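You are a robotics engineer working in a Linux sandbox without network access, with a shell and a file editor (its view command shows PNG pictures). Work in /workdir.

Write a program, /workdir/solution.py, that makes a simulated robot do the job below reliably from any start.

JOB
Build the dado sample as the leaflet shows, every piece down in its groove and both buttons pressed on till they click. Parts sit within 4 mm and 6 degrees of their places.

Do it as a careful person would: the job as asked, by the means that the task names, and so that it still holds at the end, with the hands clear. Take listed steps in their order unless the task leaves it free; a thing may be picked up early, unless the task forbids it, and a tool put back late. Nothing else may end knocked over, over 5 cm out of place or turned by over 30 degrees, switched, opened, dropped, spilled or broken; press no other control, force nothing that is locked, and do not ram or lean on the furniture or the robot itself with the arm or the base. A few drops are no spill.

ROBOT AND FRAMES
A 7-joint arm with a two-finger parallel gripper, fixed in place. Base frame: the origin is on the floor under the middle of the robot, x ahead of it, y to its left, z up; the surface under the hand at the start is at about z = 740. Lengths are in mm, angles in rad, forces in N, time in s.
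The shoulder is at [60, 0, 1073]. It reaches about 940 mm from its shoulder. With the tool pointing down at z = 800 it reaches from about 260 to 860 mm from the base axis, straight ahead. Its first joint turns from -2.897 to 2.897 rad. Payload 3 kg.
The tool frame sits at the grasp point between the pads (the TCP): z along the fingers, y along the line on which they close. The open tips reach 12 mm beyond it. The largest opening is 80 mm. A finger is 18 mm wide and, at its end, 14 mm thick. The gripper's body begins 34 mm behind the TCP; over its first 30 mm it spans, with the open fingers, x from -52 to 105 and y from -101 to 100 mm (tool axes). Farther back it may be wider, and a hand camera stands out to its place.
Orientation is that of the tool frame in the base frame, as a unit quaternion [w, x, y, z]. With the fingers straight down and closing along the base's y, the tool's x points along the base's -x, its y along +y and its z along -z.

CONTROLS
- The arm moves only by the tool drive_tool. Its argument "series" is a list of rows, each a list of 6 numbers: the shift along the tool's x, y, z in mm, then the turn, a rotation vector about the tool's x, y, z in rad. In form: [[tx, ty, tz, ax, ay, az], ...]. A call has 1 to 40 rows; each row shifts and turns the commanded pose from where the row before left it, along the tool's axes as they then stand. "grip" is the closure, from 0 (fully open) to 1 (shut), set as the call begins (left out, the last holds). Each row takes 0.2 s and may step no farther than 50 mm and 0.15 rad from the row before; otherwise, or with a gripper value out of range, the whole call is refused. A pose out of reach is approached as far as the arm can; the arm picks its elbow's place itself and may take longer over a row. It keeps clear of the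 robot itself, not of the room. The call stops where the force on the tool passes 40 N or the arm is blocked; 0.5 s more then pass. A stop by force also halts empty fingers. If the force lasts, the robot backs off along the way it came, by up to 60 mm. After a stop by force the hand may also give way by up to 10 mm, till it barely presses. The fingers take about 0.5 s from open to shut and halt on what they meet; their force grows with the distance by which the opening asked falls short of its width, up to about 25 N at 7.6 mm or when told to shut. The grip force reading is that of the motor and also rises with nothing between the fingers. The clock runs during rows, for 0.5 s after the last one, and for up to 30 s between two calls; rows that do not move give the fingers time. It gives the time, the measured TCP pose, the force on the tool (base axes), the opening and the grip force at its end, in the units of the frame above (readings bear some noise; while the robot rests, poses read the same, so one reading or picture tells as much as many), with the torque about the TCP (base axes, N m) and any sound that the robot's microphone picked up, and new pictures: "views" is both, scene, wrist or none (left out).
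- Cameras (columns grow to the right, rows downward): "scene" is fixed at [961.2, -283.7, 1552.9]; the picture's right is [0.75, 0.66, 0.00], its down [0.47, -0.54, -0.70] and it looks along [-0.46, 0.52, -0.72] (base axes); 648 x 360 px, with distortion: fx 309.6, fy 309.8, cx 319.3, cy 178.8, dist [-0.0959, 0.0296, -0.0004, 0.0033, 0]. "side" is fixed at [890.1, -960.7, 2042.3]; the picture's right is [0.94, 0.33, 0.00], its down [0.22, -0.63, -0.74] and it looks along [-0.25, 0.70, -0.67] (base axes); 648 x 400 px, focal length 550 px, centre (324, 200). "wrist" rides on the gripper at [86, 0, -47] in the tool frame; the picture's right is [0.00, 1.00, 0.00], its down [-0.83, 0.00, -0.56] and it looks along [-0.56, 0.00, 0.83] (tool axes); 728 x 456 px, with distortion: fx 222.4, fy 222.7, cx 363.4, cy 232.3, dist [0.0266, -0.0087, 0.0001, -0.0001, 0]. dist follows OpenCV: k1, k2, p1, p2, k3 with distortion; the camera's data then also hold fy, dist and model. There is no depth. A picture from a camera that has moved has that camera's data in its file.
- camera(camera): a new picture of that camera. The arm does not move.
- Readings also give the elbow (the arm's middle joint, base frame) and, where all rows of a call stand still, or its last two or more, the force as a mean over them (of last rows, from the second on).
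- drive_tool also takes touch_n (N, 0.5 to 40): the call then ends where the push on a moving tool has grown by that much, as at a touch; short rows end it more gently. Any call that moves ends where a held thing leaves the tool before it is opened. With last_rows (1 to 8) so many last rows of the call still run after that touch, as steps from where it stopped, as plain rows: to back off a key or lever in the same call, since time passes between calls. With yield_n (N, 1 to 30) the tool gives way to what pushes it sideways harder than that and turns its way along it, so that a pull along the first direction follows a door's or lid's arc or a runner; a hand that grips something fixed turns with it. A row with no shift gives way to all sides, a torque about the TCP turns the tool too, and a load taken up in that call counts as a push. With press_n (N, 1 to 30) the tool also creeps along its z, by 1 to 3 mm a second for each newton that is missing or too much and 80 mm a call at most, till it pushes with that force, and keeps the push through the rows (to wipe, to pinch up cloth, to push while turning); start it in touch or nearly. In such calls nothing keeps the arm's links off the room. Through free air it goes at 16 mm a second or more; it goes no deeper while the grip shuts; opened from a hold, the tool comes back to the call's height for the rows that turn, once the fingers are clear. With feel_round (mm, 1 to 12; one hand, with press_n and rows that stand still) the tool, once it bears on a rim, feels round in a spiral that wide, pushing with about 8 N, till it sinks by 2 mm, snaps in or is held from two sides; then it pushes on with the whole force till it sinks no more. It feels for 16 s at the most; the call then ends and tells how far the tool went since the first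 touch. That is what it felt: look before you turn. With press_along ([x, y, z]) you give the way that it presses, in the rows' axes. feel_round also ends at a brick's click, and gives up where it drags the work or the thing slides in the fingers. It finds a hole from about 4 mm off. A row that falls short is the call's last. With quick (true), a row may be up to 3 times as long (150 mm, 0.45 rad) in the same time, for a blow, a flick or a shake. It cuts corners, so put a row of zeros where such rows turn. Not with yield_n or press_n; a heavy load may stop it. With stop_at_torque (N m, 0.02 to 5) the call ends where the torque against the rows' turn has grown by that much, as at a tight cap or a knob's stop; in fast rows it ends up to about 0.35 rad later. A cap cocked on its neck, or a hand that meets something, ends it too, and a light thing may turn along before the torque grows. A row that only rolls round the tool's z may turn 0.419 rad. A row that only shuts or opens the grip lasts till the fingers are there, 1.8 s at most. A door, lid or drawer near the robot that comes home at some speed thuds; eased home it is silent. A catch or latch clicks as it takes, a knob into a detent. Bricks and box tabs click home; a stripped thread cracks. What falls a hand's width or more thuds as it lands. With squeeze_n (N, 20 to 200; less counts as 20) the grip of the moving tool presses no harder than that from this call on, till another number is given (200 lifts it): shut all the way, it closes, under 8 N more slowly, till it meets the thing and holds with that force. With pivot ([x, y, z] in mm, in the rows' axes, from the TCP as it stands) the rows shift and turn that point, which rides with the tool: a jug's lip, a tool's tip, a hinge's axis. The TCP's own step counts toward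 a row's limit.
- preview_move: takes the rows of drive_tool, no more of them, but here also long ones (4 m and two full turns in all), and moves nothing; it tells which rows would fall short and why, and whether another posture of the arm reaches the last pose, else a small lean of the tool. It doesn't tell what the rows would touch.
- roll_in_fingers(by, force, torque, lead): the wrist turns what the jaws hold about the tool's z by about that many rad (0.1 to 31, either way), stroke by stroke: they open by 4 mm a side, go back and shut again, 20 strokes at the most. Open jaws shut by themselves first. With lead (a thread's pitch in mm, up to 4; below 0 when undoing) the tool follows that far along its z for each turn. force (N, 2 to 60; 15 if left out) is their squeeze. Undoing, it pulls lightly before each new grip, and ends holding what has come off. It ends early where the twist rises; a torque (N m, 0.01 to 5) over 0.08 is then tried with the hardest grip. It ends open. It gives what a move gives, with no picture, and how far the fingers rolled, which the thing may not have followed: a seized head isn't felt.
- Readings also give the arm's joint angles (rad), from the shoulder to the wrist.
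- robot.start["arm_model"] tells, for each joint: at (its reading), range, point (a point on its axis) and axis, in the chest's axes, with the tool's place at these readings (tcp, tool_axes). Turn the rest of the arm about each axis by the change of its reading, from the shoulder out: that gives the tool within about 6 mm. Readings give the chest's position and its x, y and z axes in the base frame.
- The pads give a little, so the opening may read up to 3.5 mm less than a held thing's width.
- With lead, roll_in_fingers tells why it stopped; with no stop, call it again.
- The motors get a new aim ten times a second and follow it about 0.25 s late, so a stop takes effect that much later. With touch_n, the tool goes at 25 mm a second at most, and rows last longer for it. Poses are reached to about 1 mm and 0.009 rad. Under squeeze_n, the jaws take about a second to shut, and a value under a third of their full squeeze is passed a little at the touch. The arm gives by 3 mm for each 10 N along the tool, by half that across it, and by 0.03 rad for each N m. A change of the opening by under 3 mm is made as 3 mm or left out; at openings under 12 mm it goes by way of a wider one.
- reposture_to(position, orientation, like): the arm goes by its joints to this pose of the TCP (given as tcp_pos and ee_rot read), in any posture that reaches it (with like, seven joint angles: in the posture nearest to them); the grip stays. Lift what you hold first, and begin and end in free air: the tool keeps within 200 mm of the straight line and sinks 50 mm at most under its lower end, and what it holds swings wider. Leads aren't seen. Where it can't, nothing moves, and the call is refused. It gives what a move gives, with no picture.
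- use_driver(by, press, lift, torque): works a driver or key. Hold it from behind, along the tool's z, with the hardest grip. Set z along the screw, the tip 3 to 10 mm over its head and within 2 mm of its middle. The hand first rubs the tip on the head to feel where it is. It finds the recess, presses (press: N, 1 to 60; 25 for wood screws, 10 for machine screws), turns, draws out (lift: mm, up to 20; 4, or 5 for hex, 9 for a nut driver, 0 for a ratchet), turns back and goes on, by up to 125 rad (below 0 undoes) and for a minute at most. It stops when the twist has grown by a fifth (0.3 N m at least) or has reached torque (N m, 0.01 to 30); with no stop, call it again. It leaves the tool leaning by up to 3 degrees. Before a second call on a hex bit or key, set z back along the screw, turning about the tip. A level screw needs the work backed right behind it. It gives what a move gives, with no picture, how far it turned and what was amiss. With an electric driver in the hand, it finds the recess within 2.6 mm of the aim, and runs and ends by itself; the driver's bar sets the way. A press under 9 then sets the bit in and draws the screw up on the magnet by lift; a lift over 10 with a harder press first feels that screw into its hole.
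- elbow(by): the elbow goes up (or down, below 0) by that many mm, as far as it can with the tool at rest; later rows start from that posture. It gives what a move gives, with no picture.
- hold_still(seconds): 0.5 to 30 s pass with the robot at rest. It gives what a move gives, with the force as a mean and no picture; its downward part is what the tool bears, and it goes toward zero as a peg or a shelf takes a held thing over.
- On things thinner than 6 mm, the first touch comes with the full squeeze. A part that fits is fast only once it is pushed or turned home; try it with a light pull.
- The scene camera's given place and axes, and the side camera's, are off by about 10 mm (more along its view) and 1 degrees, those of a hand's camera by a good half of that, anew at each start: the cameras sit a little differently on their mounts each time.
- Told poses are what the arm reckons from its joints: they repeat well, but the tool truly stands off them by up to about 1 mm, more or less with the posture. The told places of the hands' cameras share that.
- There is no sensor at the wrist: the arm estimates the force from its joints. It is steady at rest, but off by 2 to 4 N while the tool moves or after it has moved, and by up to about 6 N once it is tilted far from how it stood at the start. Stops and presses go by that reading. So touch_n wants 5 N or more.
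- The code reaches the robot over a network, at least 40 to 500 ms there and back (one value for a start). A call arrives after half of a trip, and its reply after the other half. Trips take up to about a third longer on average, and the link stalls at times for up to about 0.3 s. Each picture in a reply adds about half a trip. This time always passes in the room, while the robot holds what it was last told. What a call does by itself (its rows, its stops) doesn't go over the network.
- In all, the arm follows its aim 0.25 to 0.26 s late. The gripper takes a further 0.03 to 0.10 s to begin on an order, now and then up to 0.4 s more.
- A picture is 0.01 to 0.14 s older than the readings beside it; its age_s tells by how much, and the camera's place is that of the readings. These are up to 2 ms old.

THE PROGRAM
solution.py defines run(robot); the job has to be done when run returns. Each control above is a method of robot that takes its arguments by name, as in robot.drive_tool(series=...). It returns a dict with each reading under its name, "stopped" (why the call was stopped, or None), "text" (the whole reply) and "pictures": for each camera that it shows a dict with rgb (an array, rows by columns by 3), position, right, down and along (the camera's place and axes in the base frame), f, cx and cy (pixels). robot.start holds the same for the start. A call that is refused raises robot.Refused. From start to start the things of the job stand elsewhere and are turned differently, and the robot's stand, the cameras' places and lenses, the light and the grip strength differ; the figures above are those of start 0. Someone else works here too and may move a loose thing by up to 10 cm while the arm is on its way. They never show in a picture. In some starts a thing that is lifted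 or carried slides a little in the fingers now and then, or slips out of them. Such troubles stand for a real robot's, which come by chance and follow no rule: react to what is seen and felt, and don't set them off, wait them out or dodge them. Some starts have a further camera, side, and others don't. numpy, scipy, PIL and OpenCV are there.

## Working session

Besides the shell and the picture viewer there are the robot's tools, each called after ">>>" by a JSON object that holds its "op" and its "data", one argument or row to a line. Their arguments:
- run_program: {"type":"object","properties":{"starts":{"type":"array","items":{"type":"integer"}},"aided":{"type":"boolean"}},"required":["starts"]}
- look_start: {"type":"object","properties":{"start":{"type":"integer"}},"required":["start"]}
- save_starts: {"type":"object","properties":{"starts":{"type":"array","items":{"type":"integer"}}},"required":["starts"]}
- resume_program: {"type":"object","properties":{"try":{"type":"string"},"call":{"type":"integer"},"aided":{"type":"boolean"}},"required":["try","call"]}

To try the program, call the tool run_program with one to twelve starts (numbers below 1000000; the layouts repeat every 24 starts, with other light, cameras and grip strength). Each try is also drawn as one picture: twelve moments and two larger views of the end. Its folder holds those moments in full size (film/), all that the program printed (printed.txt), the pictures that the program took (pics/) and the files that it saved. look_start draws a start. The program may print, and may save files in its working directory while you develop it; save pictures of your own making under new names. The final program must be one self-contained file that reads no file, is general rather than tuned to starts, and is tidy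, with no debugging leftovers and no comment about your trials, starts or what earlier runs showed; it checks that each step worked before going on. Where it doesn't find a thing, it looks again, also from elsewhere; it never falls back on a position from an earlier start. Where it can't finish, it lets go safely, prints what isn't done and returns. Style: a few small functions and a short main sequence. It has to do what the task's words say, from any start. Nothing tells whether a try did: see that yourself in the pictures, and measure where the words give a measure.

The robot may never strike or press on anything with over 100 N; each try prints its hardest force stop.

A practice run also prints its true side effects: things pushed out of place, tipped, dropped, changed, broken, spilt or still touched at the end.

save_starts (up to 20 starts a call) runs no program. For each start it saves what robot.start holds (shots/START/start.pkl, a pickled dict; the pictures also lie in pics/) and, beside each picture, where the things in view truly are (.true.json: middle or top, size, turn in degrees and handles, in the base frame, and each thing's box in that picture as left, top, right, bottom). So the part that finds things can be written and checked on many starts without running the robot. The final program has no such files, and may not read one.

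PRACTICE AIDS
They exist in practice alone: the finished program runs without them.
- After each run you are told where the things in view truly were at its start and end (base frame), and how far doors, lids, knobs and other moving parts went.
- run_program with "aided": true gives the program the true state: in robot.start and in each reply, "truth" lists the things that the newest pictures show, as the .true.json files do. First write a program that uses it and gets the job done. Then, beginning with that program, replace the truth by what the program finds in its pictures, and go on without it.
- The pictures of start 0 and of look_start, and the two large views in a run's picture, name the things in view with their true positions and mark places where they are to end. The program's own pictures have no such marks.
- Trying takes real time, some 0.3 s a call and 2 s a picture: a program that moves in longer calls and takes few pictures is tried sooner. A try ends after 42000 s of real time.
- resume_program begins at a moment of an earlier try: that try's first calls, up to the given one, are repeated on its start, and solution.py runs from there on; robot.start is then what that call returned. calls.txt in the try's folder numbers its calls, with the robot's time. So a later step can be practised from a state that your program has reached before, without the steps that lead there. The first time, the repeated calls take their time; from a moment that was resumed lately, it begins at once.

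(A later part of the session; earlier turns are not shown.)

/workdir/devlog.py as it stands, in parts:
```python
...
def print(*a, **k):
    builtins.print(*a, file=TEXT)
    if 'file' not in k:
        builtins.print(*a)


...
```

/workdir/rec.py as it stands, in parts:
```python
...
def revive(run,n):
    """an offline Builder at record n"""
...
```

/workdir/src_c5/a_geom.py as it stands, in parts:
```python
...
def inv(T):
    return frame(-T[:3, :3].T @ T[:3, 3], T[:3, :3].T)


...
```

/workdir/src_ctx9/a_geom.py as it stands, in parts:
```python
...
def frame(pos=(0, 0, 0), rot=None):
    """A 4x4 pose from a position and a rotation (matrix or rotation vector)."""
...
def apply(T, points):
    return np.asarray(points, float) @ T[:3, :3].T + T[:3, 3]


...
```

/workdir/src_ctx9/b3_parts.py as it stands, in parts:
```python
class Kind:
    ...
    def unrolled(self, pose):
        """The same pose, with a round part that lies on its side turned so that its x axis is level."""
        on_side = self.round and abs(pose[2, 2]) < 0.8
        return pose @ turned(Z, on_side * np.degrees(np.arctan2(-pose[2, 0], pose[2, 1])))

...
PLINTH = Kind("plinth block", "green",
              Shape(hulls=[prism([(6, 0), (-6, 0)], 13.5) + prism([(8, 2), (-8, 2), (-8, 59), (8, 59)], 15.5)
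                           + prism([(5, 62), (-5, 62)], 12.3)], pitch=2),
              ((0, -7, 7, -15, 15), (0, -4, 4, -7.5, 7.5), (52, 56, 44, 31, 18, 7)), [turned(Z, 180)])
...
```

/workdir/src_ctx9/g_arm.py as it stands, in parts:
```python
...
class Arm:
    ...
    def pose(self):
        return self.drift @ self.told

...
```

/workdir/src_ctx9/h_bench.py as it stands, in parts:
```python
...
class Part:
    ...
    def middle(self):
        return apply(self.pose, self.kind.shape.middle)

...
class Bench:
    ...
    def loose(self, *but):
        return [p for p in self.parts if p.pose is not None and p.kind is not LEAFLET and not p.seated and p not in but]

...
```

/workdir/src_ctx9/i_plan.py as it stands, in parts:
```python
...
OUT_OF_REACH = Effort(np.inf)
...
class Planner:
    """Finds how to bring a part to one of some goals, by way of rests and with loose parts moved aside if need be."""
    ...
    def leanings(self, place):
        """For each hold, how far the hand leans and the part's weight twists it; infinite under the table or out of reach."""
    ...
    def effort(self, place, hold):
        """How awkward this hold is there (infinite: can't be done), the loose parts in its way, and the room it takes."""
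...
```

```bash
cd /workdir; for s in 11 13 17; do echo ==$s; grep -n -E "butto|Trying" runs/029_start$s/log.txt | cut -c1-140 | sed -n 1,44p; done
```

```text
==11
11: 134   53    stock butto 2.8 @(-283,-295,-3) tilt 180 yaw -68
12: 147   53    stock butto 2.6 @(308,92,-3) tilt 0 yaw 64
21: 271  161 #14 locate butto 3.2 @(309,92,-3) tilt 0 yaw 65 moved 0.4
22: 275  161    plan butto lean 27/27 gap 3.3/4.4 at [ 0. -5. 19.] w22 @(-412,-116,9) tilt 0 yaw 90 BLOCKED by bead,bead
29: 329  195    plan butto lean 27/27 gap 3.3/4.4 at [ 0. -5. 19.] w22 @(-412,-116,9) tilt 0 yaw 90 BLOCKED by bead
36: 378  230    plan butto lean 27/27 gap 3.3/4.4 at [ 0. -5. 19.] w22 @(-412,-116,9) tilt 0 yaw 90
37: 386  238 #19 hover butto 0.58 0.24 [-0.1 -0.1 0.0|-0 0 -7]
38: 390  245    down butto [0.8 -0.0 0.4|2 1 -2] None 26.7
39: 391  246    grip butto [0.8 -0.0 0.4|2 1 -2] 20.9 30.9
40: 410  257 #20 held butto 0.12 [-0.1 0.0 -0.4|-0 -0 -0] 0.22/0.12 0.25/0.10 [7.5 0.0 -4.4|-0 105 -0] base 0.00 [0.0 0.0 -0.0|0 -0 -0] [-0.
41: 417  262    floor butto [0.6 0.3 0.4|2 -2 0] True
196:Trying again: the beadboard doesn't go in
294:3202 1960 #153 locate butto 3.2 @(-413,-116,9) tilt 0 yaw 93 moved 0.7
295:3202 1960    plan butto lean 0/0 gap 4.0/5.0 at [ 0.  0. 17.] w22 @(-156,-0,185) tilt 0 yaw -120
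296:3206 1966 #154 hover butto 0.44 0.11 [0.0 0.0 0.0|-0 -0 41]
297:3210 1972    down butto [-0.3 -0.0 -0.1|-1 1 2] None 33.8
298:3211 1974    grip butto [-0.4 0.1 -0.1|-1 1 -8] 20.7 30.8
299:3223 1980 #155 held butto 0.28 [-0.7 -0.0 -1.2|0 -0 -0] 0.37/0.28 0.35/0.26 [-1.0 0.0 -0.9|-0 -29 -0] base 0.28 [-0.8 0.4 -0.0|0 -0 -0] 
300:3257 2002    peck butto 10 [0. 0.] [-0.4 0.1 13.1|-0 -0 3] -> [-0.7 0.2 2.0|-0 -0 3] 2.0 True
301:3275 2015    press butto 15 [-0.3 -0.5 -2.0|7 3 4] [0.7, 0.3, 2.7] snap
302:3296 2038 #158 locate butto 3.3 @(-283,-295,-3) tilt 180 yaw -73 moved 0.3
303:3300 2038    plan butto lean 27/-36 gap 3.4/3.5 at [ 0. -4. -3.] w22 @(-265,-200,27) tilt 117 yaw 90
304:3307 2050 #159 hover butto 0.45 0.31 [0.0 0.0 -0.0|-0 -0 12]
305:3310 2055    down butto [-0.4 -0.1 -0.3|6 2 1] None 27.4
306:3311 2056    grip butto [-0.4 -0.1 -0.3|6 2 1] 21.2 31.4
307:3327 2067 #160 held butto 0.22 [-0.3 0.0 -0.3|0 -0 0] 0.36/0.22 0.45/0.31 [-0.8 0.0 0.3|-0 -37 0] base 0.00 [0.0 -0.0 0.0|-0 -0 0] [-0.8
308:3339 2078    floor butto [0.1 -0.2 -0.1|-0 2 0] True
309:3361 2104 #163 locate butto 1.5 @(-265,-200,28) tilt 119 yaw 92 moved 0.6
310:3404 2150    sought butto 0.8 @(-262,-202,11) tilt 90 yaw 136
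311:3427 2179 #166 locate butto 0.7 @(-291,-166,42) tilt 91 yaw 90 moved 56.3
312:3477 2237    sought butto 0.7 @(-592,197,-0) tilt 90 yaw 104
313:3496 2260 #169 locate butto 0.9 @(-583,197,2) tilt 53 yaw 119 moved 9.4
314:3540 2310    sought butto 0.8 @(-594,202,-0) tilt 90 yaw -44
315:3562 2337 #172 locate butto 0.1 @(-567,173,-3) tilt 53 yaw -152 moved 40.2
316:Trying again: a button isn't to be found
319:3619 2408    sought butto 0.8 @(-591,192,-0) tilt 90 yaw -52
320:3640 2430 #177 locate butto -0.1 @(-569,255,-2) tilt 180 yaw 54 moved 67.0
321:3683 2480    sought butto 1.2 @(-267,-202,15) tilt 90 yaw -178
322:3705 2507 #180 locate butto 0.7 @(-270,-202,15) tilt 81 yaw 26 moved 3.9
323:3753 2564    sought butto 0.9 @(-591,193,-0) tilt 90 yaw -72
324:3773 2589 #183 locate butto 0.9 @(-610,123,12) tilt 90 yaw -74 moved 73.3
325:3816 2636    sought butto 0.8 @(-591,187,-2) tilt 91 yaw -55
326:3838 2664 #186 locate butto 0.8 @(-555,224,8) tilt 154 yaw 123 moved 52.6
327:Trying again: a button isn't to be found
==13
11: 172   55    stock butto 3.1 @(469,-139,-3) tilt 180 yaw 171
12: 181   55    stock butto 2.2 @(-332,-33,9) tilt 0 yaw 68
204:2309 1446 #104 locate butto 2.9 @(-332,-33,9) tilt 0 yaw 69 moved 0.1
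205:2309 1446    plan butto lean 0/0 gap 4.7/5.0 at [ 0.  0. 17.] w22 @(-156,-0,185) tilt 0 yaw 120
206:2316 1454 #105 hover butto 0.49 0.25 [0.0 0.0 0.0|0 -0 -1]
207:2320 1460    down butto [1.0 0.5 -0.6|1 3 -1] None 34.2
208:2322 1461    grip butto [0.9 0.5 -0.7|1 3 -1] 21.0 37.6
209:2335 1469 #106 held butto 0.22 [-0.3 0.0 -0.8|-0 -0 0] 0.32/0.22 0.32/0.17 [-9.6 0.0 7.2|-0 -4 -0] base 0.40 [-0.3 -0.0 0.0|-0 0 -1] [-0
210:2352 1478    peck butto 10 [0. 0.] [0.1 0.2 12.4|2 -2 -2] -> [0.6 -0.4 0.7|2 -2 -2] 0.8 True
211:2376 1492    press butto 15 [0.2 0.8 -1.7|-6 -3 -1] [-0.7, -0.1, 2.2] snap
212:2401 1516 #109 locate butto 3.6 @(469,-139,-3) tilt 180 yaw 172 moved 0.4
213:2404 1516    plan butto lean 35/-28 gap 5.4/3.9 at [ 0. -5. -2.] w22 @(-265,-200,27) tilt 117 yaw 90
214:2415 1532 #110 hover butto 0.49 0.38 [-0.1 -0.1 -0.0|0 -0 5]
215:2420 1540    down butto [-0.3 0.3 -0.3|-3 -4 -1] None 34.2
216:2422 1541    grip butto [-0.3 0.3 -0.3|-3 -4 -1] 20.6 37.7
217:2448 1557 #111 held butto 0.24 [-0.1 0.0 -0.2|-0 -0 -0] 0.35/0.24 0.38/0.26 [2.1 0.0 -0.7|-0 -100 -0] base 0.00 [0.0 -0.0 -0.0|-0 0 0] [
218:2457 1562    floor butto [0.4 -0.0 -0.6|4 3 1] True
219:2485 1589 #114 locate butto 1.5 @(-264,-200,28) tilt 120 yaw 93 moved 0.8
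220:2534 1638    sought butto 0.7 @(-213,5,11) tilt 90 yaw -126
221:2565 1676 #117 locate butto 1.1 @(-147,16,207) tilt 90 yaw 54 moved 207.2
222:2620 1735    sought butto 1.0 @(-550,133,-1) tilt 90 yaw 122
223:2638 1753 #118 locate butto 0.9 @(-613,142,4) tilt 79 yaw -90 moved 63.5
224:Trying again: the arm can't get round the table
225:Trying again: the arm can't get round the table
226:Trying again: the arm can't get round the table
227:Trying again: the arm can't get round the table
228:Trying again: the arm can't get round the table
229:Trying again: the arm can't get round the table
230:Giving up, as the button can't be fitted. Not fitted: button
==17
11: 246   57    stock butto 2.2 @(-332,62,9) tilt 0 yaw 155
12: 265   57    stock butto 2.1 @(128,97,-3) tilt 180 yaw 117
14: 306  107 #9 locate butto 2.6 @(128,97,-3) tilt 180 yaw 116 moved 0.3
15: 306  107    plan butto lean 20/20 gap 1.8/8.8 at [ 0. -1. -6.] w22 @(-508,-220,-3) tilt 180 yaw 90
16: 313  115 #10 hover butto 0.45 0.14 [-0.1 -0.4 -0.1|0 -0 13]
17: 317  121    down butto [-0.1 -0.6 -0.5|2 0 -3] None 42.1
18: 319  122    grip butto [0.0 -0.4 -0.6|0 0 3] 20.7 41.1
19: 341  136 #11 held butto 0.19 [-0.6 -0.0 -1.0|0 -1 -0] 0.35/0.19 0.41/0.24 [-1.4 -0.0 -0.6|0 -12 0] base 0.00 [-0.0 -0.0 0.0|-0 -0 0] [-0
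20: 348  141    floor butto [0.2 -0.8 0.3|-0 1 -0] True
194:1937 1209 #99 locate butto 2.8 @(-331,62,9) tilt 0 yaw 160 moved 0.3
195:1937 1209    plan butto lean 0/0 gap 4.9/5.0 at [ 0.  0. 17.] w22 @(-156,1,185) tilt 0 yaw 90
196:1945 1219 #100 hover butto 0.45 0.15 [-0.1 -0.0 -0.0|-0 0 28]
197:1949 1224    down butto [0.1 -0.5 -0.2|0 -8 -2] None 34.3
198:1951 1225    grip butto [0.1 -0.5 -0.1|2 -6 -2] 20.5 41.4
199:1965 1233 #101 held butto 0.10 [-0.3 -0.0 -0.5|0 -0 0] 0.13/0.10 0.21/0.16 [-2.4 -0.0 1.3|0 -84 0] base 0.32 [0.6 0.1 -0.0|-0 -0 2] [-0.
200:1996 1249    peck butto 10 [0. 0.] [0.0 0.1 12.9|-8 2 -3] -> [0.3 0.2 0.9|-5 2 -3] 1.0 True
201:2025 1262    press butto 15 [0.3 0.5 -2.1|-5 2 3] [-0.7, -0.9, 1.4] snap
202:2046 1280 #104 locate butto 3.1 @(-510,-220,-3) tilt 180 yaw 90 moved 1.0
203:2050 1280    plan butto lean 35/-28 gap 4.7/3.9 at [ 0. -5. -2.] w22 @(265,-140,27) tilt 117 yaw -90
204:2058 1290 #105 hover butto 0.47 0.32 [-0.1 -0.1 -0.0|0 -0 -21]
205:2062 1295    down butto [0.3 0.5 0.2|4 -4 0] None 34.3
206:2063 1296    grip butto [0.3 0.5 0.2|-5 -0 -4] 20.0 41.5
207:2089 1310 #106 held butto 0.30 [0.6 0.0 0.8|0 -0 0] 0.45/0.30 0.43/0.27 [-1.9 -0.0 3.4|0 -171 0] base 0.04 [-0.0 0.0 0.0|-0 -0 0] [-0.1 
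208:2098 1315    floor butto [-0.1 0.0 -0.2|0 -5 2] True
209:2119 1333 #109 locate butto 1.7 @(264,-140,28) tilt 118 yaw -91 moved 1.0
210:2122 1333    plan butto []
211:Trying again: there is no way to take the button
214:2156 1367 #114 locate butto 1.7 @(264,-140,28) tilt 118 yaw 88 moved 0.1
215:2158 1367    plan butto []
216:Trying again: there is no way to take the button
219:2192 1402 #119 locate butto 1.7 @(264,-140,28) tilt 118 yaw 89 moved 0.2
220:2195 1402    plan butto []
221:Trying again: there is no way to take the button
224:2231 1440 #124 locate butto 1.7 @(264,-140,28) tilt 118 yaw 88 moved 0.1
225:2233 1440    plan butto []
226:Trying again: there is no way to take the button
229:2267 1475 #129 locate butto 1.7 @(264,-140,28) tilt 118 yaw 89 moved 0.1
230:2269 1475    plan butto []
231:Trying again: there is no way to take the button
234:2304 1510 #134 locate butto 1.8 @(264,-140,28) tilt 118 yaw 88 moved 0.1
235:2306 1510    plan butto []
236:Trying again: there is no way to take the button
237:Giving up, as the button can't be fitted. Not fitted: button
```

```bash
cd /workdir; cat sh.py; S=3 C=4 W=45 python sh.py 029_start17:106:none 029_start17:107:none 029_start17:108:none 029_start17:109:none 029_start11:161:none 029_start11:162:none 029_start11:163:none 029_start13:113:none
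```

```text
from rec import *
# sh.py run:idx[:what] ...   optional env S (scale), W (half window round the part)
ims=[]
for a in sys.argv[1:]:
    run,i,*w=a.split(':');r=records(run)[int(i)];p,b,part=unpack(r);W=int(os.environ.get('W',0))
    box=around(p,part.middle,W) if W else None
    if w and w[0]=='all': im=show(r,box,float(os.environ.get('S',1)),'all')
    else: im=overlay(p,None if w else [part.body],box,float(os.environ.get('S',1)),b.boxes(part).grown(-.3))
    cv2.putText(im,a,(4,14),0,.5,(0,255,255));ims.append(im)
mont(ims,cols=int(os.environ.get('C',2)))
```

View /workdir/v/z.png

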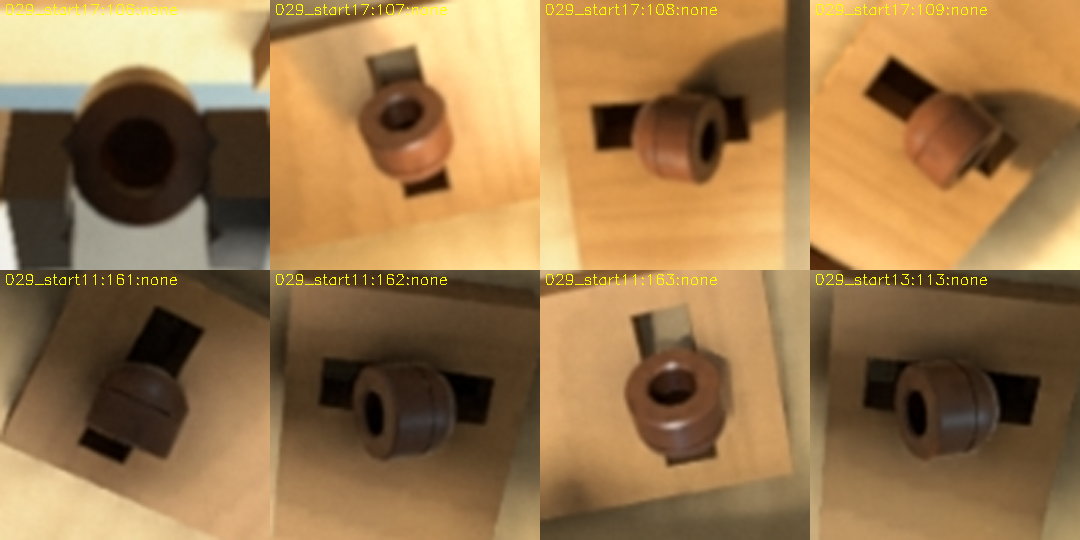

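```bash
cd /workdir; cat rec.py | sed -n 1,45p; grep -n -E "top r|chair|Trying" runs/029_start20/log.txt | cut -c1-150 | head -14; grep -n -B14 -A6 "doesn't go in" runs/029_start11/log.txt | grep -v held | cut -c1-170;  grep -n -B12 -A12 "doesn't go in" runs/029_start21/log.txt | grep -v held | cut -c1-170
```

```text
from lib import *
KINDS={k.name:k for k in (LEAFLET,CHAIR_RAIL,SKIRTING,TOP_RAIL,SHOE,POST,PLINTH,BUTTON,BEADBOARD)}
def records(run): return pickle.load(open(glob.glob(f'/workdir/runs/{run}*/rec.pkl')[0],'rb'))
def unpack(r):
    p=Picture.__new__(Picture);d=dict(r['picture']);p.rgb=cv2.imdecode(np.frombuffer(d.pop('png'),np.uint8),1);p.blockers=Boxes(*d.pop('blockers'));p.__dict__.update(d)
    p.smooth=cv2.GaussianBlur(p.rgb.astype(np.float32),(0,0),.6)
    b=Bench.__new__(Bench);b.kit,b.board_colour,b.base=r['kit'],r['board'],r.get('base',r['kit']);b.parts=[]
    for n,T,s in r['parts']: b.parts.append(Part(KINDS[n],T));b.parts[-1].seated=s
    return p,b,(b.parts[r['part']] if r['part'] is not None else None)
def show(r,box=None,s=1,what='all'):
    p,b,part=unpack(r)
    things={'all':[(FITTINGS,b.kit),(BASE,b.base)]+[q.body for q in b.parts if q.pose is not None],'part':[(FITTINGS,b.kit),(BASE,b.base)]+([part.body] if part and part.pose is not None else []),'none':None}[what]
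    return overlay(p,things,box,s,b.boxes(part).grown(-.3))
def revive(run,n):
    """an offline Builder at record n"""
    r=records(run)[n];p,b,part=unpack(r);s=int(glob.glob(f'/workdir/runs/{run}*')[0].split('start')[1].split('_')[0])
    st=survey(s%24)[0]
    if os.path.exists(f'/workdir/shots/{s}/start.pkl'): st=pickle.load(open(f'/workdir/shots/{s}/start.pkl','rb'))
    B=Builder.__new__(Builder);B.bench=b;B.arm=Arm(type('R',(),dict(start=st)));B.arm.mount,B.arm.drift=r['mount'],r['drift']
    T=inv(r['drift'])@p.tool;x,y,z,w=Rotation.from_matrix(T[:3,:3]).as_quat()
    B.arm.reply=dict(tcp_pos=T[:3,3],ee_rot=[w,x,y,z],gripper_width=80,t=0,stopped=None);B.arm.reply['joint angles']=r['q']
    B.grasp=r['grasp'];B.held=None if r['held'] is None else b.parts[r['held']]
    return B,part,p
if __name__=='__main__':
    R=records(sys.argv[1]);a=sys.argv
    box=eval(a[5]) if len(a)>5 else None
    mont([show(R[int(i)],box,float(a[3]) if len(a)>3 else 1,a[4] if len(a)>4 else 'all') for i in a[2].split(',')],cols=int(a[6]) if len(a)>6 else min(2,len(a[2].split(','))))
4:  75   50    stock chair 2.6 @(38,-253,9) tilt 0 yaw 177
5: 179   50    stock top r 1.8 @(-0,-184,14) tilt 0 yaw -0
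189:2205 1243    plan top r lean 0/0 gap 8.9/6.0 at [55.  0. 24.] w24 @(-0,0,144) tilt 0 yaw 180
190:2212 1250 #96 hover top r 0.51 0.00 [0.0 0.0 -0.0|-0 -0 0]
191:2230 1266 #99 locate top r 2.0 @(-79,-200,14) tilt 0 yaw 180 moved 80.5
192:2253 1288 #102 locate top r 1.9 @(-79,-200,14) tilt 0 yaw 180 moved 0.1
193:2253 1288    plan top r lean 0/0 gap -2.6/6.0 at [55.  0. 24.] w24 @(-0,0,144) tilt 0 yaw 180 BLOCKED by chai
194:2274 1313 #105 locate chair 2.8 @(37,-257,9) tilt 0 yaw 176 moved 3.5
195:2275 1313    plan chair []
196:Trying again: there is no way to take the chair rail
199:2307 1342 #110 locate top r 2.0 @(-79,-200,14) tilt 0 yaw 180 moved 0.1
200:2307 1342    plan top r lean 0/0 gap -0.5/6.0 at [55.  0. 24.] w24 @(-0,0,144) tilt 0 yaw 180 BLOCKED by chai
201:2308 1342    plan chair []
202:Trying again: there is no way to take the chair rail
183-2051 1260    peck beadb 12 [-1.5  1.5] [-1.5 1.7 14.4|4 -2 1] -> [-1.2 2.0 10.0|4 -2 1] 10.1 True
185-2088 1273    peck beadb 12 [ 2.2 -0.1] [2.2 -0.1 14.5|6 -0 -1] -> [2.4 0.9 10.2|11 -0 -1] 10.3 True
187-2113 1281    peck beadb 12 [-1.7 -1.4] [-1.6 -1.6 14.2|3 2 -1] -> [-1.5 -1.1 10.3|1 1 -1] 10.3 True
189-2140 1291    peck beadb 12 [0.3 2.3] [0.4 2.2 14.5|2 1 -0] -> [0.2 2.8 10.4|-0 0 -0] 10.4 True
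191-2168 1301    peck beadb 12 [ 1.3 -1.9] [1.3 -2.0 15.1|-3 1 -2] -> [0.9 -1.2 10.4|-1 2 -2] 10.4 True
193-2208 1314    peck beadb 12 [-2.3  0.5] [-2.3 0.8 14.5|-1 1 -1] -> [-1.4 0.9 10.2|2 -2 -1] 10.2 True
195-2221 1320    peck beadb 12 [2.1 1.2] [1.9 1.1 14.5|0 1 -0] -> [2.1 1.4 10.1|-1 0 -0] 10.1 True
196:Trying again: the beadboard doesn't go in
198-2255 1344    floor beadb [0.1 -0.2 -4.5|-3 -0 -5] False
199-2264 1352 #99 base  0.40 [-0.1 0.0 -0.0|0 0 0]
200-2268 1356 #100 base  0.41 [-0.1 -0.2 -0.0|-0 0 -0]
201-2284 1375 #103 locate beadb 2.9 @(-6,-147,61) tilt 0 yaw -179 moved 5.0
202-2285 1375    plan beadb lean 0/0 gap 12.0/12.0 at [ -2.   0. 115.] w12 @(-54,-0,79) tilt 0 yaw -0
183-1903 1198    peck beadb 122 [ 2.2 -0.1] [2.1 -0.2 124.9|2 2 0] -> [2.5 -0.0 117.8|2 2 0] 117.8 True
185-1936 1218    peck beadb 122 [-1.7 -1.4] [-1.1 -1.1 123.9|2 -0 -0] -> [-1.6 -0.7 118.4|2 -0 -0] 118.4 True
187-1957 1230    peck beadb 122 [0.3 2.3] [0.3 2.4 123.9|2 0 0] -> [0.7 2.5 118.3|2 0 0] 118.3 True
189-1976 1240    peck beadb 122 [ 1.3 -1.9] [1.5 -1.9 124.3|3 -0 1] -> [1.9 -1.3 118.0|3 -0 1] 118.1 True
191-1992 1249    peck beadb 122 [-2.3  0.5] [-2.1 0.7 124.2|2 1 1] -> [-2.2 1.0 118.5|2 1 1] 118.6 True
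193-2007 1255    peck beadb 122 [2.1 1.2] [2.4 1.3 124.5|3 -1 1] -> [2.7 1.0 118.0|3 -1 1] 118.0 True
194:Trying again: the beadboard doesn't go in
196-2051 1283    floor beadb [0.8 -0.3 -3.2|1 6 -3] True
197-2067 1292 #100 base  0.33 [0.3 0.2 -0.0|0 0 -0]
198-2071 1296 #101 base  0.38 [-0.1 0.2 0.0|0 0 -0]
199-2088 1315 #104 locate beadb 2.8 @(10,-148,61) tilt 0 yaw 179 moved 7.7
200-2089 1315    plan beadb lean 0/0 gap 12.0/12.0 at [ -2.   0. 115.] w12 @(18,0,79) tilt 0 yaw -0
201-2094 1322 #105 hover beadb 0.42 0.49 [0.1 -0.0 -0.0|-0 -0 4]
202-2098 1328    down beadb [-0.1 -0.3 0.1|2 1 -3] None 31.5
203-2100 1328    grip beadb [-0.1 -0.3 0.1|2 1 -3] 12.0 32.9
205-2149 1356    peck beadb 122 [0. 0.] [0.1 -0.0 124.2|-3 -1 -2] -> [-0.9 -0.3 16.3|-3 -1 -2] 16.3 False
```

```bash
cd /workdir; sed -n 141,156p runs/029_start11/log.txt | cut -c1-210; echo; sed -n 139,153p runs/029_start21/log.txt | cut -c1-210
```

```text
1408  997 #71 after beadb None 0.52 [0.7 0.3 -0.3|3 -2 5] 0.52 0.48 0.38 0.41 base 0.40 [0.2 0.3 -0.0|0 0 2]
1408  997    plan beadb lean -0/0 gap 12.0/12.0 at [ -2.   0. 115.] w12 @(-54,0,79) tilt 0 yaw 0
1416 1004 #72 hover beadb 0.57 0.57 [-0.5 -0.7 -0.3|-2 -4 6]
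1420 1010    down beadb [-0.3 -0.9 -0.4|-1 3 3] None 32.0
1422 1010    grip beadb [-0.4 -0.8 -0.6|-1 3 3] 11.7 31.0
1438 1019 #73 held beadb 0.49 [-0.4 -0.4 -0.3|4 -1 -1] 0.56/0.49 0.52/0.41 [-4.4 -0.1 8.7|1 -113 -0] base 0.37 [-0.1 -0.2 0.0|-0 0 -1] [-0.3 0.1 -0.1|3 -2 0]
1467 1032    peck beadb 122 [0. 0.] [0.0 0.2 124.9|-1 -2 -0] -> [0.1 0.1 16.8|-1 -2 -0] 16.8 False
1471 1033 #74 held beadb 0.42 [-0.0 -0.2 -0.0|2 -0 -0] 0.47/0.42 0.55/0.48 [1.6 -0.3 8.8|3 -5 -1] base 0.43 [-0.0 0.0 0.0|-0 0 -1] [-0.3 -0.3 -0.3|3 -2 2]
1486 1038    peck beadb 12 [0. 0.] [0.3 -0.0 14.7|1 -1 -3] -> [0.3 0.6 9.7|6 -4 0] 9.8 True
1490 1039 #75 held beadb 0.41 [0.0 -0.2 0.0|2 -0 -0] 0.46/0.41 0.48/0.42 [3.1 -0.3 8.7|3 -28 -1] base 0.44 [-0.0 -0.0 0.0|-0 -0 -1] [-0.2 -0.1 -0.0|2 -1 -1]
1532 1056    peck beadb 12 [-0.7  0.1] [-0.4 0.1 14.7|3 -1 -2] -> [-0.3 0.8 9.7|5 -2 -2] 9.8 True
1537 1057 #76 held beadb 0.40 [0.1 0.0 -0.0|1 0 0] 0.44/0.40 0.51/0.45 [3.5 -0.2 10.4|2 -27 -0] base 0.43 [0.0 -0.0 0.0|-0 0 -0] [-0.2 -0.0 -0.2|3 -2 1]
1557 1067    peck beadb 12 [0.7 0.5] [0.7 0.6 14.4|4 -1 -3] -> [0.4 1.5 9.7|6 -2 -2] 9.8 True
1561 1068 #77 held beadb 0.40 [0.1 0.1 -0.0|1 0 0] 0.45/0.40 0.53/0.46 [4.1 -0.1 8.0|1 -29 -0] base 0.43 [-0.2 -0.1 0.0|-0 0 -1] [-0.4 -0.0 -0.3|3 -2 1]
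1590 1078    peck beadb 12 [-0.2 -1. ] [-0.3 -0.8 14.5|2 -2 -3] -> [0.1 0.6 9.6|7 -2 -0] 9.7 True
1594 1079 #78 held beadb 0.33 [-0.0 -0.2 -0.0|3 -0 -0] 0.39/0.33 0.48/0.41 [2.0 -0.4 11.6|3 -31 -1] base 0.43 [0.0 0.0 0.0|-0 -0 -0] [-0.2 -0.2 -0.4|2 -2 1]

1492  957 #72 held beadb 0.42 [-0.0 -0.0 -0.0|-0 -0 -0] 0.47/0.42 0.43/0.37 [0.8 0.0 15.7|0 -12 0] base 0.31 [-0.1 0.2 0.0|-0 0 0] [-0.2 -0.2 0.0|-0 -1 0]
1516  971    peck beadb 12 [0. 0.] [-0.1 -0.1 14.5|-2 1 -1] -> [-0.0 -0.1 0.1|-2 1 -1] 0.1 True
1521  973 #73 after beadb None 0.55 [0.1 0.4 -0.2|2 3 2] 0.55 0.40 0.37 0.36 base 0.34 [-0.5 0.1 -0.0|0 0 -1]
1521  973    plan beadb lean 0/0 gap 11.0/12.0 at [ -2.   0. 115.] w12 @(17,0,79) tilt 0 yaw -0
1529  983 #74 hover beadb 0.54 0.60 [4.3 -0.3 -3.3|-0 -9 -6]
1534  989    down beadb [0.6 0.2 0.2|-2 -3 3] None 31.3
1535  990    grip beadb [0.6 0.3 0.2|0 3 2] 12.0 33.0
1547  997 #75 held beadb 0.56 [0.1 -0.0 0.0|1 -0 -0] 0.67/0.56 0.70/0.57 [0.3 -0.0 7.9|1 -44 0] base 0.30 [0.2 0.1 -0.0|0 0 0] [-0.3 -0.2 0.1|2 -1 -0]
1568 1010    peck beadb 122 [0. 0.] [0.0 0.1 125.0|4 1 -0] -> [0.1 0.6 118.2|4 1 -0] 118.2 True
1571 1011 #76 held beadb 0.56 [0.0 0.0 -0.0|0 -0 0] 0.66/0.56 0.50/0.38 [5.9 0.0 1.4|-1 -227 -0] base 0.30 [0.2 0.0 -0.0|0 -0 -0] [-0.2 -0.2 0.3|1 2 -0]
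1579 1016    peck beadb 122 [-0.7  0.1] [-0.6 0.2 124.4|2 3 0] -> [-0.4 0.5 118.2|2 3 0] 118.3 True
1583 1017 #77 held beadb 0.57 [0.0 0.0 0.0|0 -0 -0] 0.67/0.57 0.64/0.50 [1.8 0.0 14.7|-1 -121 -0] base 0.28 [0.1 -0.1 -0.0|-0 0 0] [-0.2 -0.2 0.1|3 1 -0]
1594 1025    peck beadb 122 [0.7 0.5] [0.8 0.7 124.5|3 3 -0] -> [1.0 0.8 118.0|3 3 -0] 118.0 True
1598 1026 #78 held beadb 0.58 [0.0 -0.0 -0.0|0 -0 -0] 0.68/0.58 0.70/0.57 [2.7 0.0 3.4|-0 -67 -0] base 0.27 [0.2 -0.0 -0.0|0 -0 1] [-0.2 -0.3 0.2|1 2 -1]
1612 1035    peck beadb 122 [-0.2 -1. ] [-0.0 -1.2 124.4|3 1 -0] -> [-0.8 -0.8 118.3|3 1 -0] 118.3 True
```

```bash
cd /workdir; S=1 C=2 python sh.py 029_start11:73 029_start11:75 029_start21:74 029_start21:76
```

```text
(no output)
```

View /workdir/v/z.png

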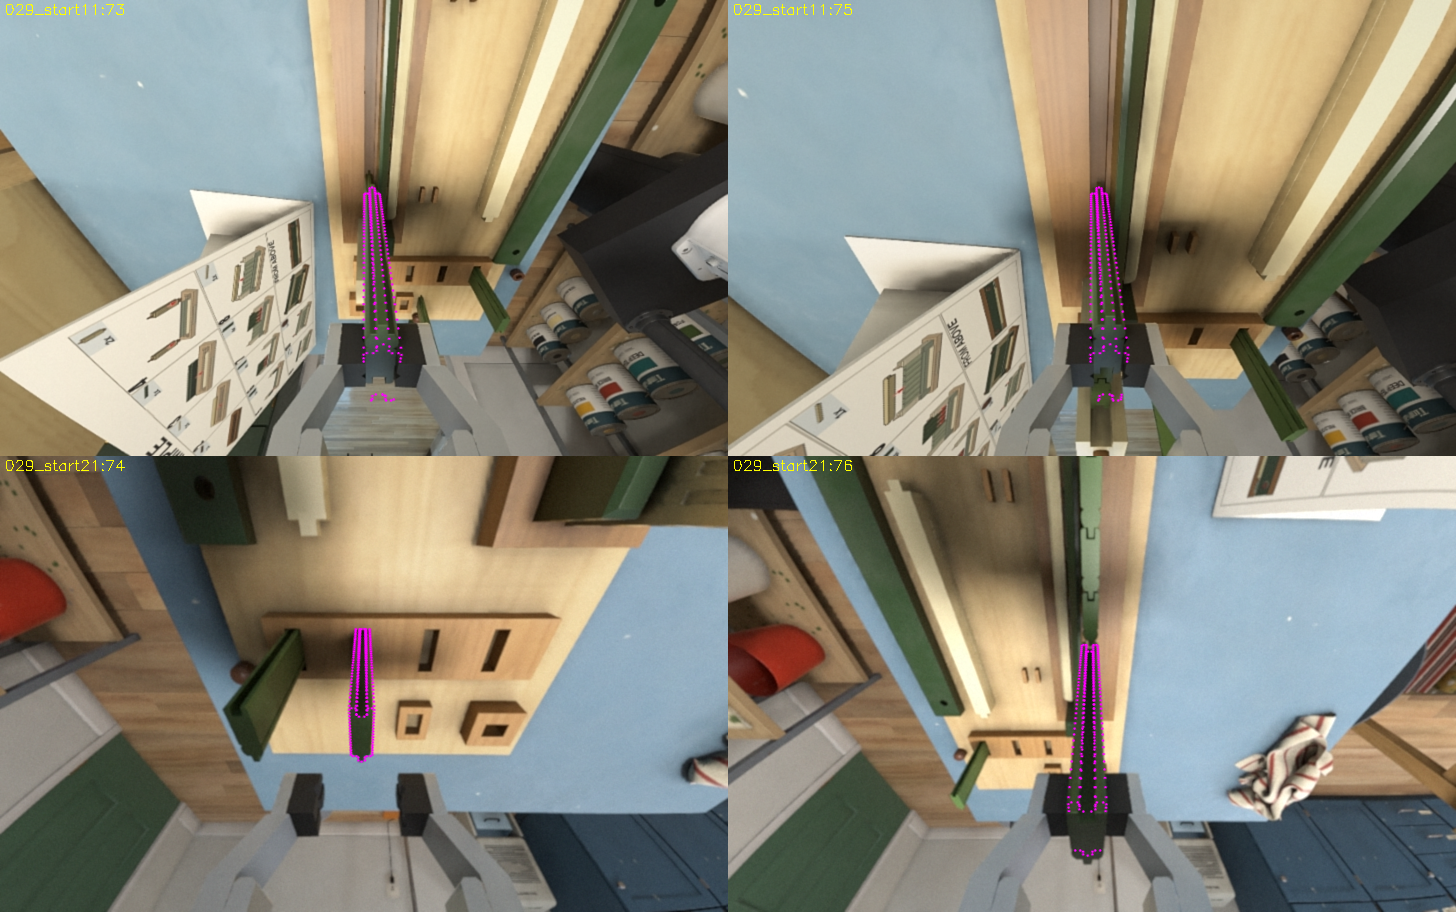

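```bash
cd /workdir
cat t48.py; cat > t50.py <<'EOF'
from rec import *
from t46 import why
import t46
def W(pl,place,limit=3000):
    from collections import Counter
    c=pl.leanings(place);idx=np.flatnonzero(np.isfinite(c));out=Counter()
    for k in idx[np.argsort(c[idx])][:limit]:
        h=pl.holds[k];e=pl.effort(place,h);T=place@h.tool
        lean=round(np.degrees(np.arccos(np.clip(-T[2,2],-1,1)))*np.sign(T[2,0]+1e-3))
        out['reach' if e is OUT_OF_REACH else 'hit' if e.cost==np.inf else 'w%.0f l%d%s'%(h.width,lean,'B'*len(e.blockers))]+=1
    return dict(out)
if __name__=='__main__':
  for run,n in (('029_start1/',56),('029_start9',16),('029_start17',109)):
    B,part,p=revive(run.rstrip('/') if 0 else run,n) if run[-1]!='/' else revive('029_start1/../029_start1',n) if 0 else (None,)*3
EOF
python - <<'EOF'
s=open('/workdir/rec.py').read()
s=s.replace("glob.glob(f'/workdir/runs/{run}*/rec.pkl')[0]","sorted(glob.glob(f'/workdir/runs/{run}*'),key=len)[0]+'/rec.pkl'").replace("glob.glob(f'/workdir/runs/{run}*')[0].split","sorted(glob.glob(f'/workdir/runs/{run}*'),key=len)[0].split")
open('/workdir/rec.py','w').write(s)
s=open('/workdir/t50.py').read()
s=s[:s.index("  for run,n")]+'''  for run,n in (('029_start1',56),('029_start9',16),('029_start17',109)):
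    B,part,p=revive(run,n);b=B.bench;J=B.arm.joints
    part.pose=part.kind.unrolled(part.pose)
    pl=Planner(J,b,part,b.loose(part));print(run,len(pl.holds),'shoulder',apply(inv(b.kit),J.points[1]).round(),'axes',(inv(b.kit)@part.pose)[:3,:3].round(2).T.tolist(),part.middle.round(),J.points[1].round())
    print([(q.kind.name[:4],*apply(inv(b.kit),q.middle)[:2].round().astype(int).tolist()) for q in b.loose(part)])
    for like in part.kind.alike[::1 if len(part.kind.alike)<3 else 6]: print('  at',W(pl,part.pose@like))
    if part.kind is PLINTH: print(' goal',W(pl,b.kit@frame((-156,-27,20))))
'''
open('/workdir/t50.py','w').write(s.replace('from t46 import why\nimport t46\n',''))
EOF
OMP_NUM_THREADS=1 python t50.py
```

```text
# random drops: can the planner get the part home?
from t46 import *
from scipy.optimize import linprog
def dropped(b,p,rng,centre):
    sh=p.kind.shape;obs=b.boxes(p)
    for _ in range(200):
        faces=p.kind.faces
        if p.kind in (BEADBOARD,POST,PLINTH): faces=[f for f in faces if abs(f[2,1])>.9 or p.kind is POST and abs(f[2,0])>.9]
        R=turned(Z,rng.uniform(0,360))[:3,:3]@faces[rng.integers(len(faces))]
        c=centre*(1,1,0)+rng.normal(0,45,3)*(1,1,0)
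        if apply(inv(b.kit),c)[1]<-300: continue
        pts=(np.array(list(itertools.product(*[np.linspace(-.5,.5,int(s/4)+2)*s for s in sh.size]))))@R.T
        pts=pts[pts[:,2]<pts[:,2].min()+.1];h=ground(obs,pts+c)
        if h.max()>790: continue
        r=linprog([1,0,0],A_ub=-np.c_[np.ones(len(h)),pts[:,:2]],b_ub=-h,bounds=[(None,None),(-.6,.6),(-.6,.6)])
        n=unit(np.r_[-r.x[1:],1]);tilt=frame(rot=np.cross(Z,n))[:3,:3]
        T=frame(c+Z*r.x[0]-n*pts[0,2],tilt@R)@frame(-sh.middle)
        if n[2]>.87 and sh.bulk.at(T).gap(obs)>-1.5: return T
if __name__=='__main__':
  for seed in range(int(sys.argv[1]),int(sys.argv[2])):
    rng=np.random.default_rng(seed);s=int(rng.integers(24));n=int(rng.choice([0,1,2,3,4,5,6,7,8,9,10,11,12,13,14,15]))
    K,b,J=stage(s,n);kind,g,mouths=STEPS[n];goal=K@frame(g)
    p=min((p for p in b.loose() if p.kind is kind),key=lambda p:np.linalg.norm(p.middle-goal[:3,3]))
    T=dropped(b,p,rng,p.middle)
    if T is None: continue
    p.pose=T;D=Dry(b,J);t0=time.time();desc='%s %s tilt %.0f r %.0f'%(kind.name[:5],apply(inv(K),p.middle).round(),np.degrees(np.arccos(np.abs(T[2,:3]).max())),np.linalg.norm((p.middle-J.points[1])[:2]))
    try: D.bring(p,[(goal@l,0) for l in kind.alike],mouths)
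    except Trouble as e: D.out.append(str(e))
    print(seed,'s%d n%d'%(s,n),desc,'|'.join(D.out),round(time.time()-t0),flush=True)
029_start1 3526 shoulder [ -58. -627.  321.] axes [[0.45, -0.89, 0.0], [0.0, 0.0, -1.0], [0.89, 0.45, 0.0]] [529. 141. 760.] [  60.    0. 1073.]
[('bead', -265, -200), ('bead', -265, -140), ('bead', -405, -116), ('bead', -265, -20), ('bead', 265, -200), ('bead', 265, -140), ('bead', 265, -80), ('bead', 265, -20), ('chai', -168, -297), ('top ', 0, -184), ('plin', 324, -162), ('butt', 4, -220), ('butt', -364, 51)]
  at {'hit': 396, 'w31 l0B': 12, 'w31 l0': 2, 'w31 l10B': 18, 'w31 l-10BB': 12, 'w31 l-10': 8, 'w31 l0BB': 10, 'w31 l10BB': 6, 'w31 l-10B': 4, 'w31 l20BB': 6, 'w31 l-20': 4, 'w31 l20B': 6, 'w31 l27BB': 4, 'w31 l27': 1, 'w31 l-27': 4, 'w31 l27B': 5, 'w31 l-20B': 2, 'w31 l35BBB': 5, 'w31 l35B': 1, 'w31 l27BBB': 2, 'w31 l-27B': 2, 'w31 l35BB': 2, 'w31 l35': 1, 'w31 l35BBBB': 1, 'reach': 5, 'w31 l45B': 3, 'w31 l45BBBB': 1}
  at {'hit': 396, 'w31 l0B': 12, 'w31 l0': 2, 'w31 l10B': 18, 'w31 l-10BB': 12, 'w31 l-10': 8, 'w31 l0BB': 10, 'w31 l10BB': 6, 'w31 l-10B': 4, 'w31 l20BB': 6, 'w31 l-20': 4, 'w31 l20B': 6, 'w31 l27BB': 4, 'w31 l27': 1, 'w31 l-27': 4, 'w31 l27B': 5, 'w31 l-20B': 2, 'w31 l35BBB': 5, 'w31 l35B': 1, 'w31 l27BBB': 2, 'w31 l-27B': 2, 'w31 l35BB': 2, 'w31 l35': 1, 'w31 l35BBBB': 1, 'reach': 5, 'w31 l45B': 3, 'w31 l45BBBB': 1}
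 goal {'hit': 1299, 'w31 l-35': 2, 'reach': 32}
029_start9 3526 shoulder [-193. -678.  321.] axes [[0.0, -0.0, -1.0], [-1.0, -0.03, -0.0], [-0.03, 1.0, -0.0]] [ 414. -851.  755.] [  60.    0. 1073.]
[('bead', -265, -200), ('bead', -265, -140), ('bead', -265, -80), ('bead', -265, -20), ('bead', 265, -200), ('bead', 265, -140), ('bead', 265, -80), ('bead', 265, -20), ('skir', 0, -92), ('chai', 0, -243), ('top ', 0, -184), ('shoe', 0, -136), ('post', -455, -27), ('post', 195, -297), ('plin', -482, -83), ('butt', 363, -198), ('butt', -452, -171)]
  at {}
  at {}
 goal {'w31 l0B': 40, 'w16 l0': 20, 'w16 l0B': 20, 'w31 l10B': 35, 'w31 l-10B': 35, 'w16 l10': 31, 'w16 l-10B': 19, 'w16 l-10': 19, 'w16 l10B': 7, 'w31 l20B': 22, 'w31 l-20B': 22, 'w16 l-20B': 18, 'w16 l20': 32, 'w16 l-20': 18, 'w31 l20BB': 18, 'w31 l-20BB': 18, 'w31 l-10BB': 5, 'w31 l10BB': 5, 'w31 l27B': 23, 'w31 l-27B': 23, 'w16 l27': 25, 'w16 l-27B': 15, 'w16 l-27': 17, 'w31 l27BB': 13, 'w31 l-27BB': 13, 'w16 l27B': 7, 'w31 l-35B': 25, 'w31 l35B': 25, 'w16 l-35B': 10, 'w16 l35B': 5, 'w16 l35': 23, 'w16 l-35': 15, 'w31 l27BBB': 2, 'w31 l-27BBB': 2, 'w31 l-35BB': 8, 'w31 l35BB': 8, 'w16 l20B': 4, 'w16 l35BB': 7, 'w16 l-35BB': 7, 'w31 l-35BBB': 7, 'w31 l35BBB': 7, 'w16 l27BB': 2, 'w16 l-27BB': 2, 'hit': 291, 'w16 l45BB': 18, 'reach': 170, 'w16 l45': 18, 'w16 l-35BBB': 1, 'w16 l35BBB': 1, 'w16 l55BB': 9, 'w16 l55': 17, 'w16 l55BBB': 5, 'w16 l55BBBB': 3, 'w16 l63BBBB': 13, 'w16 l63': 14, 'w16 l70BBBB': 7, 'w16 l70': 10, 'w16 l63BBB': 5, 'w16 l70BBB': 9, 'w16 l70BBBBB': 1, 'w16 l80BBB': 8, 'w16 l80BBBB': 5}
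029_start17 2800 shoulder [-151. -710.  320.] axes [[0.02, 1.0, -0.0], [0.47, -0.01, 0.88], [0.88, -0.02, -0.47]] [ 630. -413.  780.] [  60.    0. 1073.]
[]
  at {'hit': 547, 'w22 l-1': 18, 'w22 l1': 18, 'w22 l-7': 15, 'w22 l7': 15, 'w22 l8': 15, 'w22 l-8': 15, 'w22 l17': 13, 'w22 l-17': 13, 'w22 l18': 13, 'w22 l-18': 13, 'w22 l27': 11, 'w22 l-27': 11, 'w22 l28': 11, 'w22 l-28': 11, 'w22 l35': 9, 'w22 l-35': 9, 'w22 l38': 8, 'w22 l-38': 4, 'w22 l42': 6}
  at {'hit': 547, 'w22 l-1': 18, 'w22 l1': 18, 'w22 l-7': 15, 'w22 l7': 15, 'w22 l-8': 15, 'w22 l8': 15, 'w22 l17': 13, 'w22 l-17': 13, 'w22 l18': 13, 'w22 l-18': 13, 'w22 l27': 11, 'w22 l-27': 11, 'w22 l28': 11, 'w22 l-28': 11, 'w22 l35': 9, 'w22 l-35': 9, 'w22 l38': 8, 'w22 l-38': 4, 'w22 l42': 6}
```

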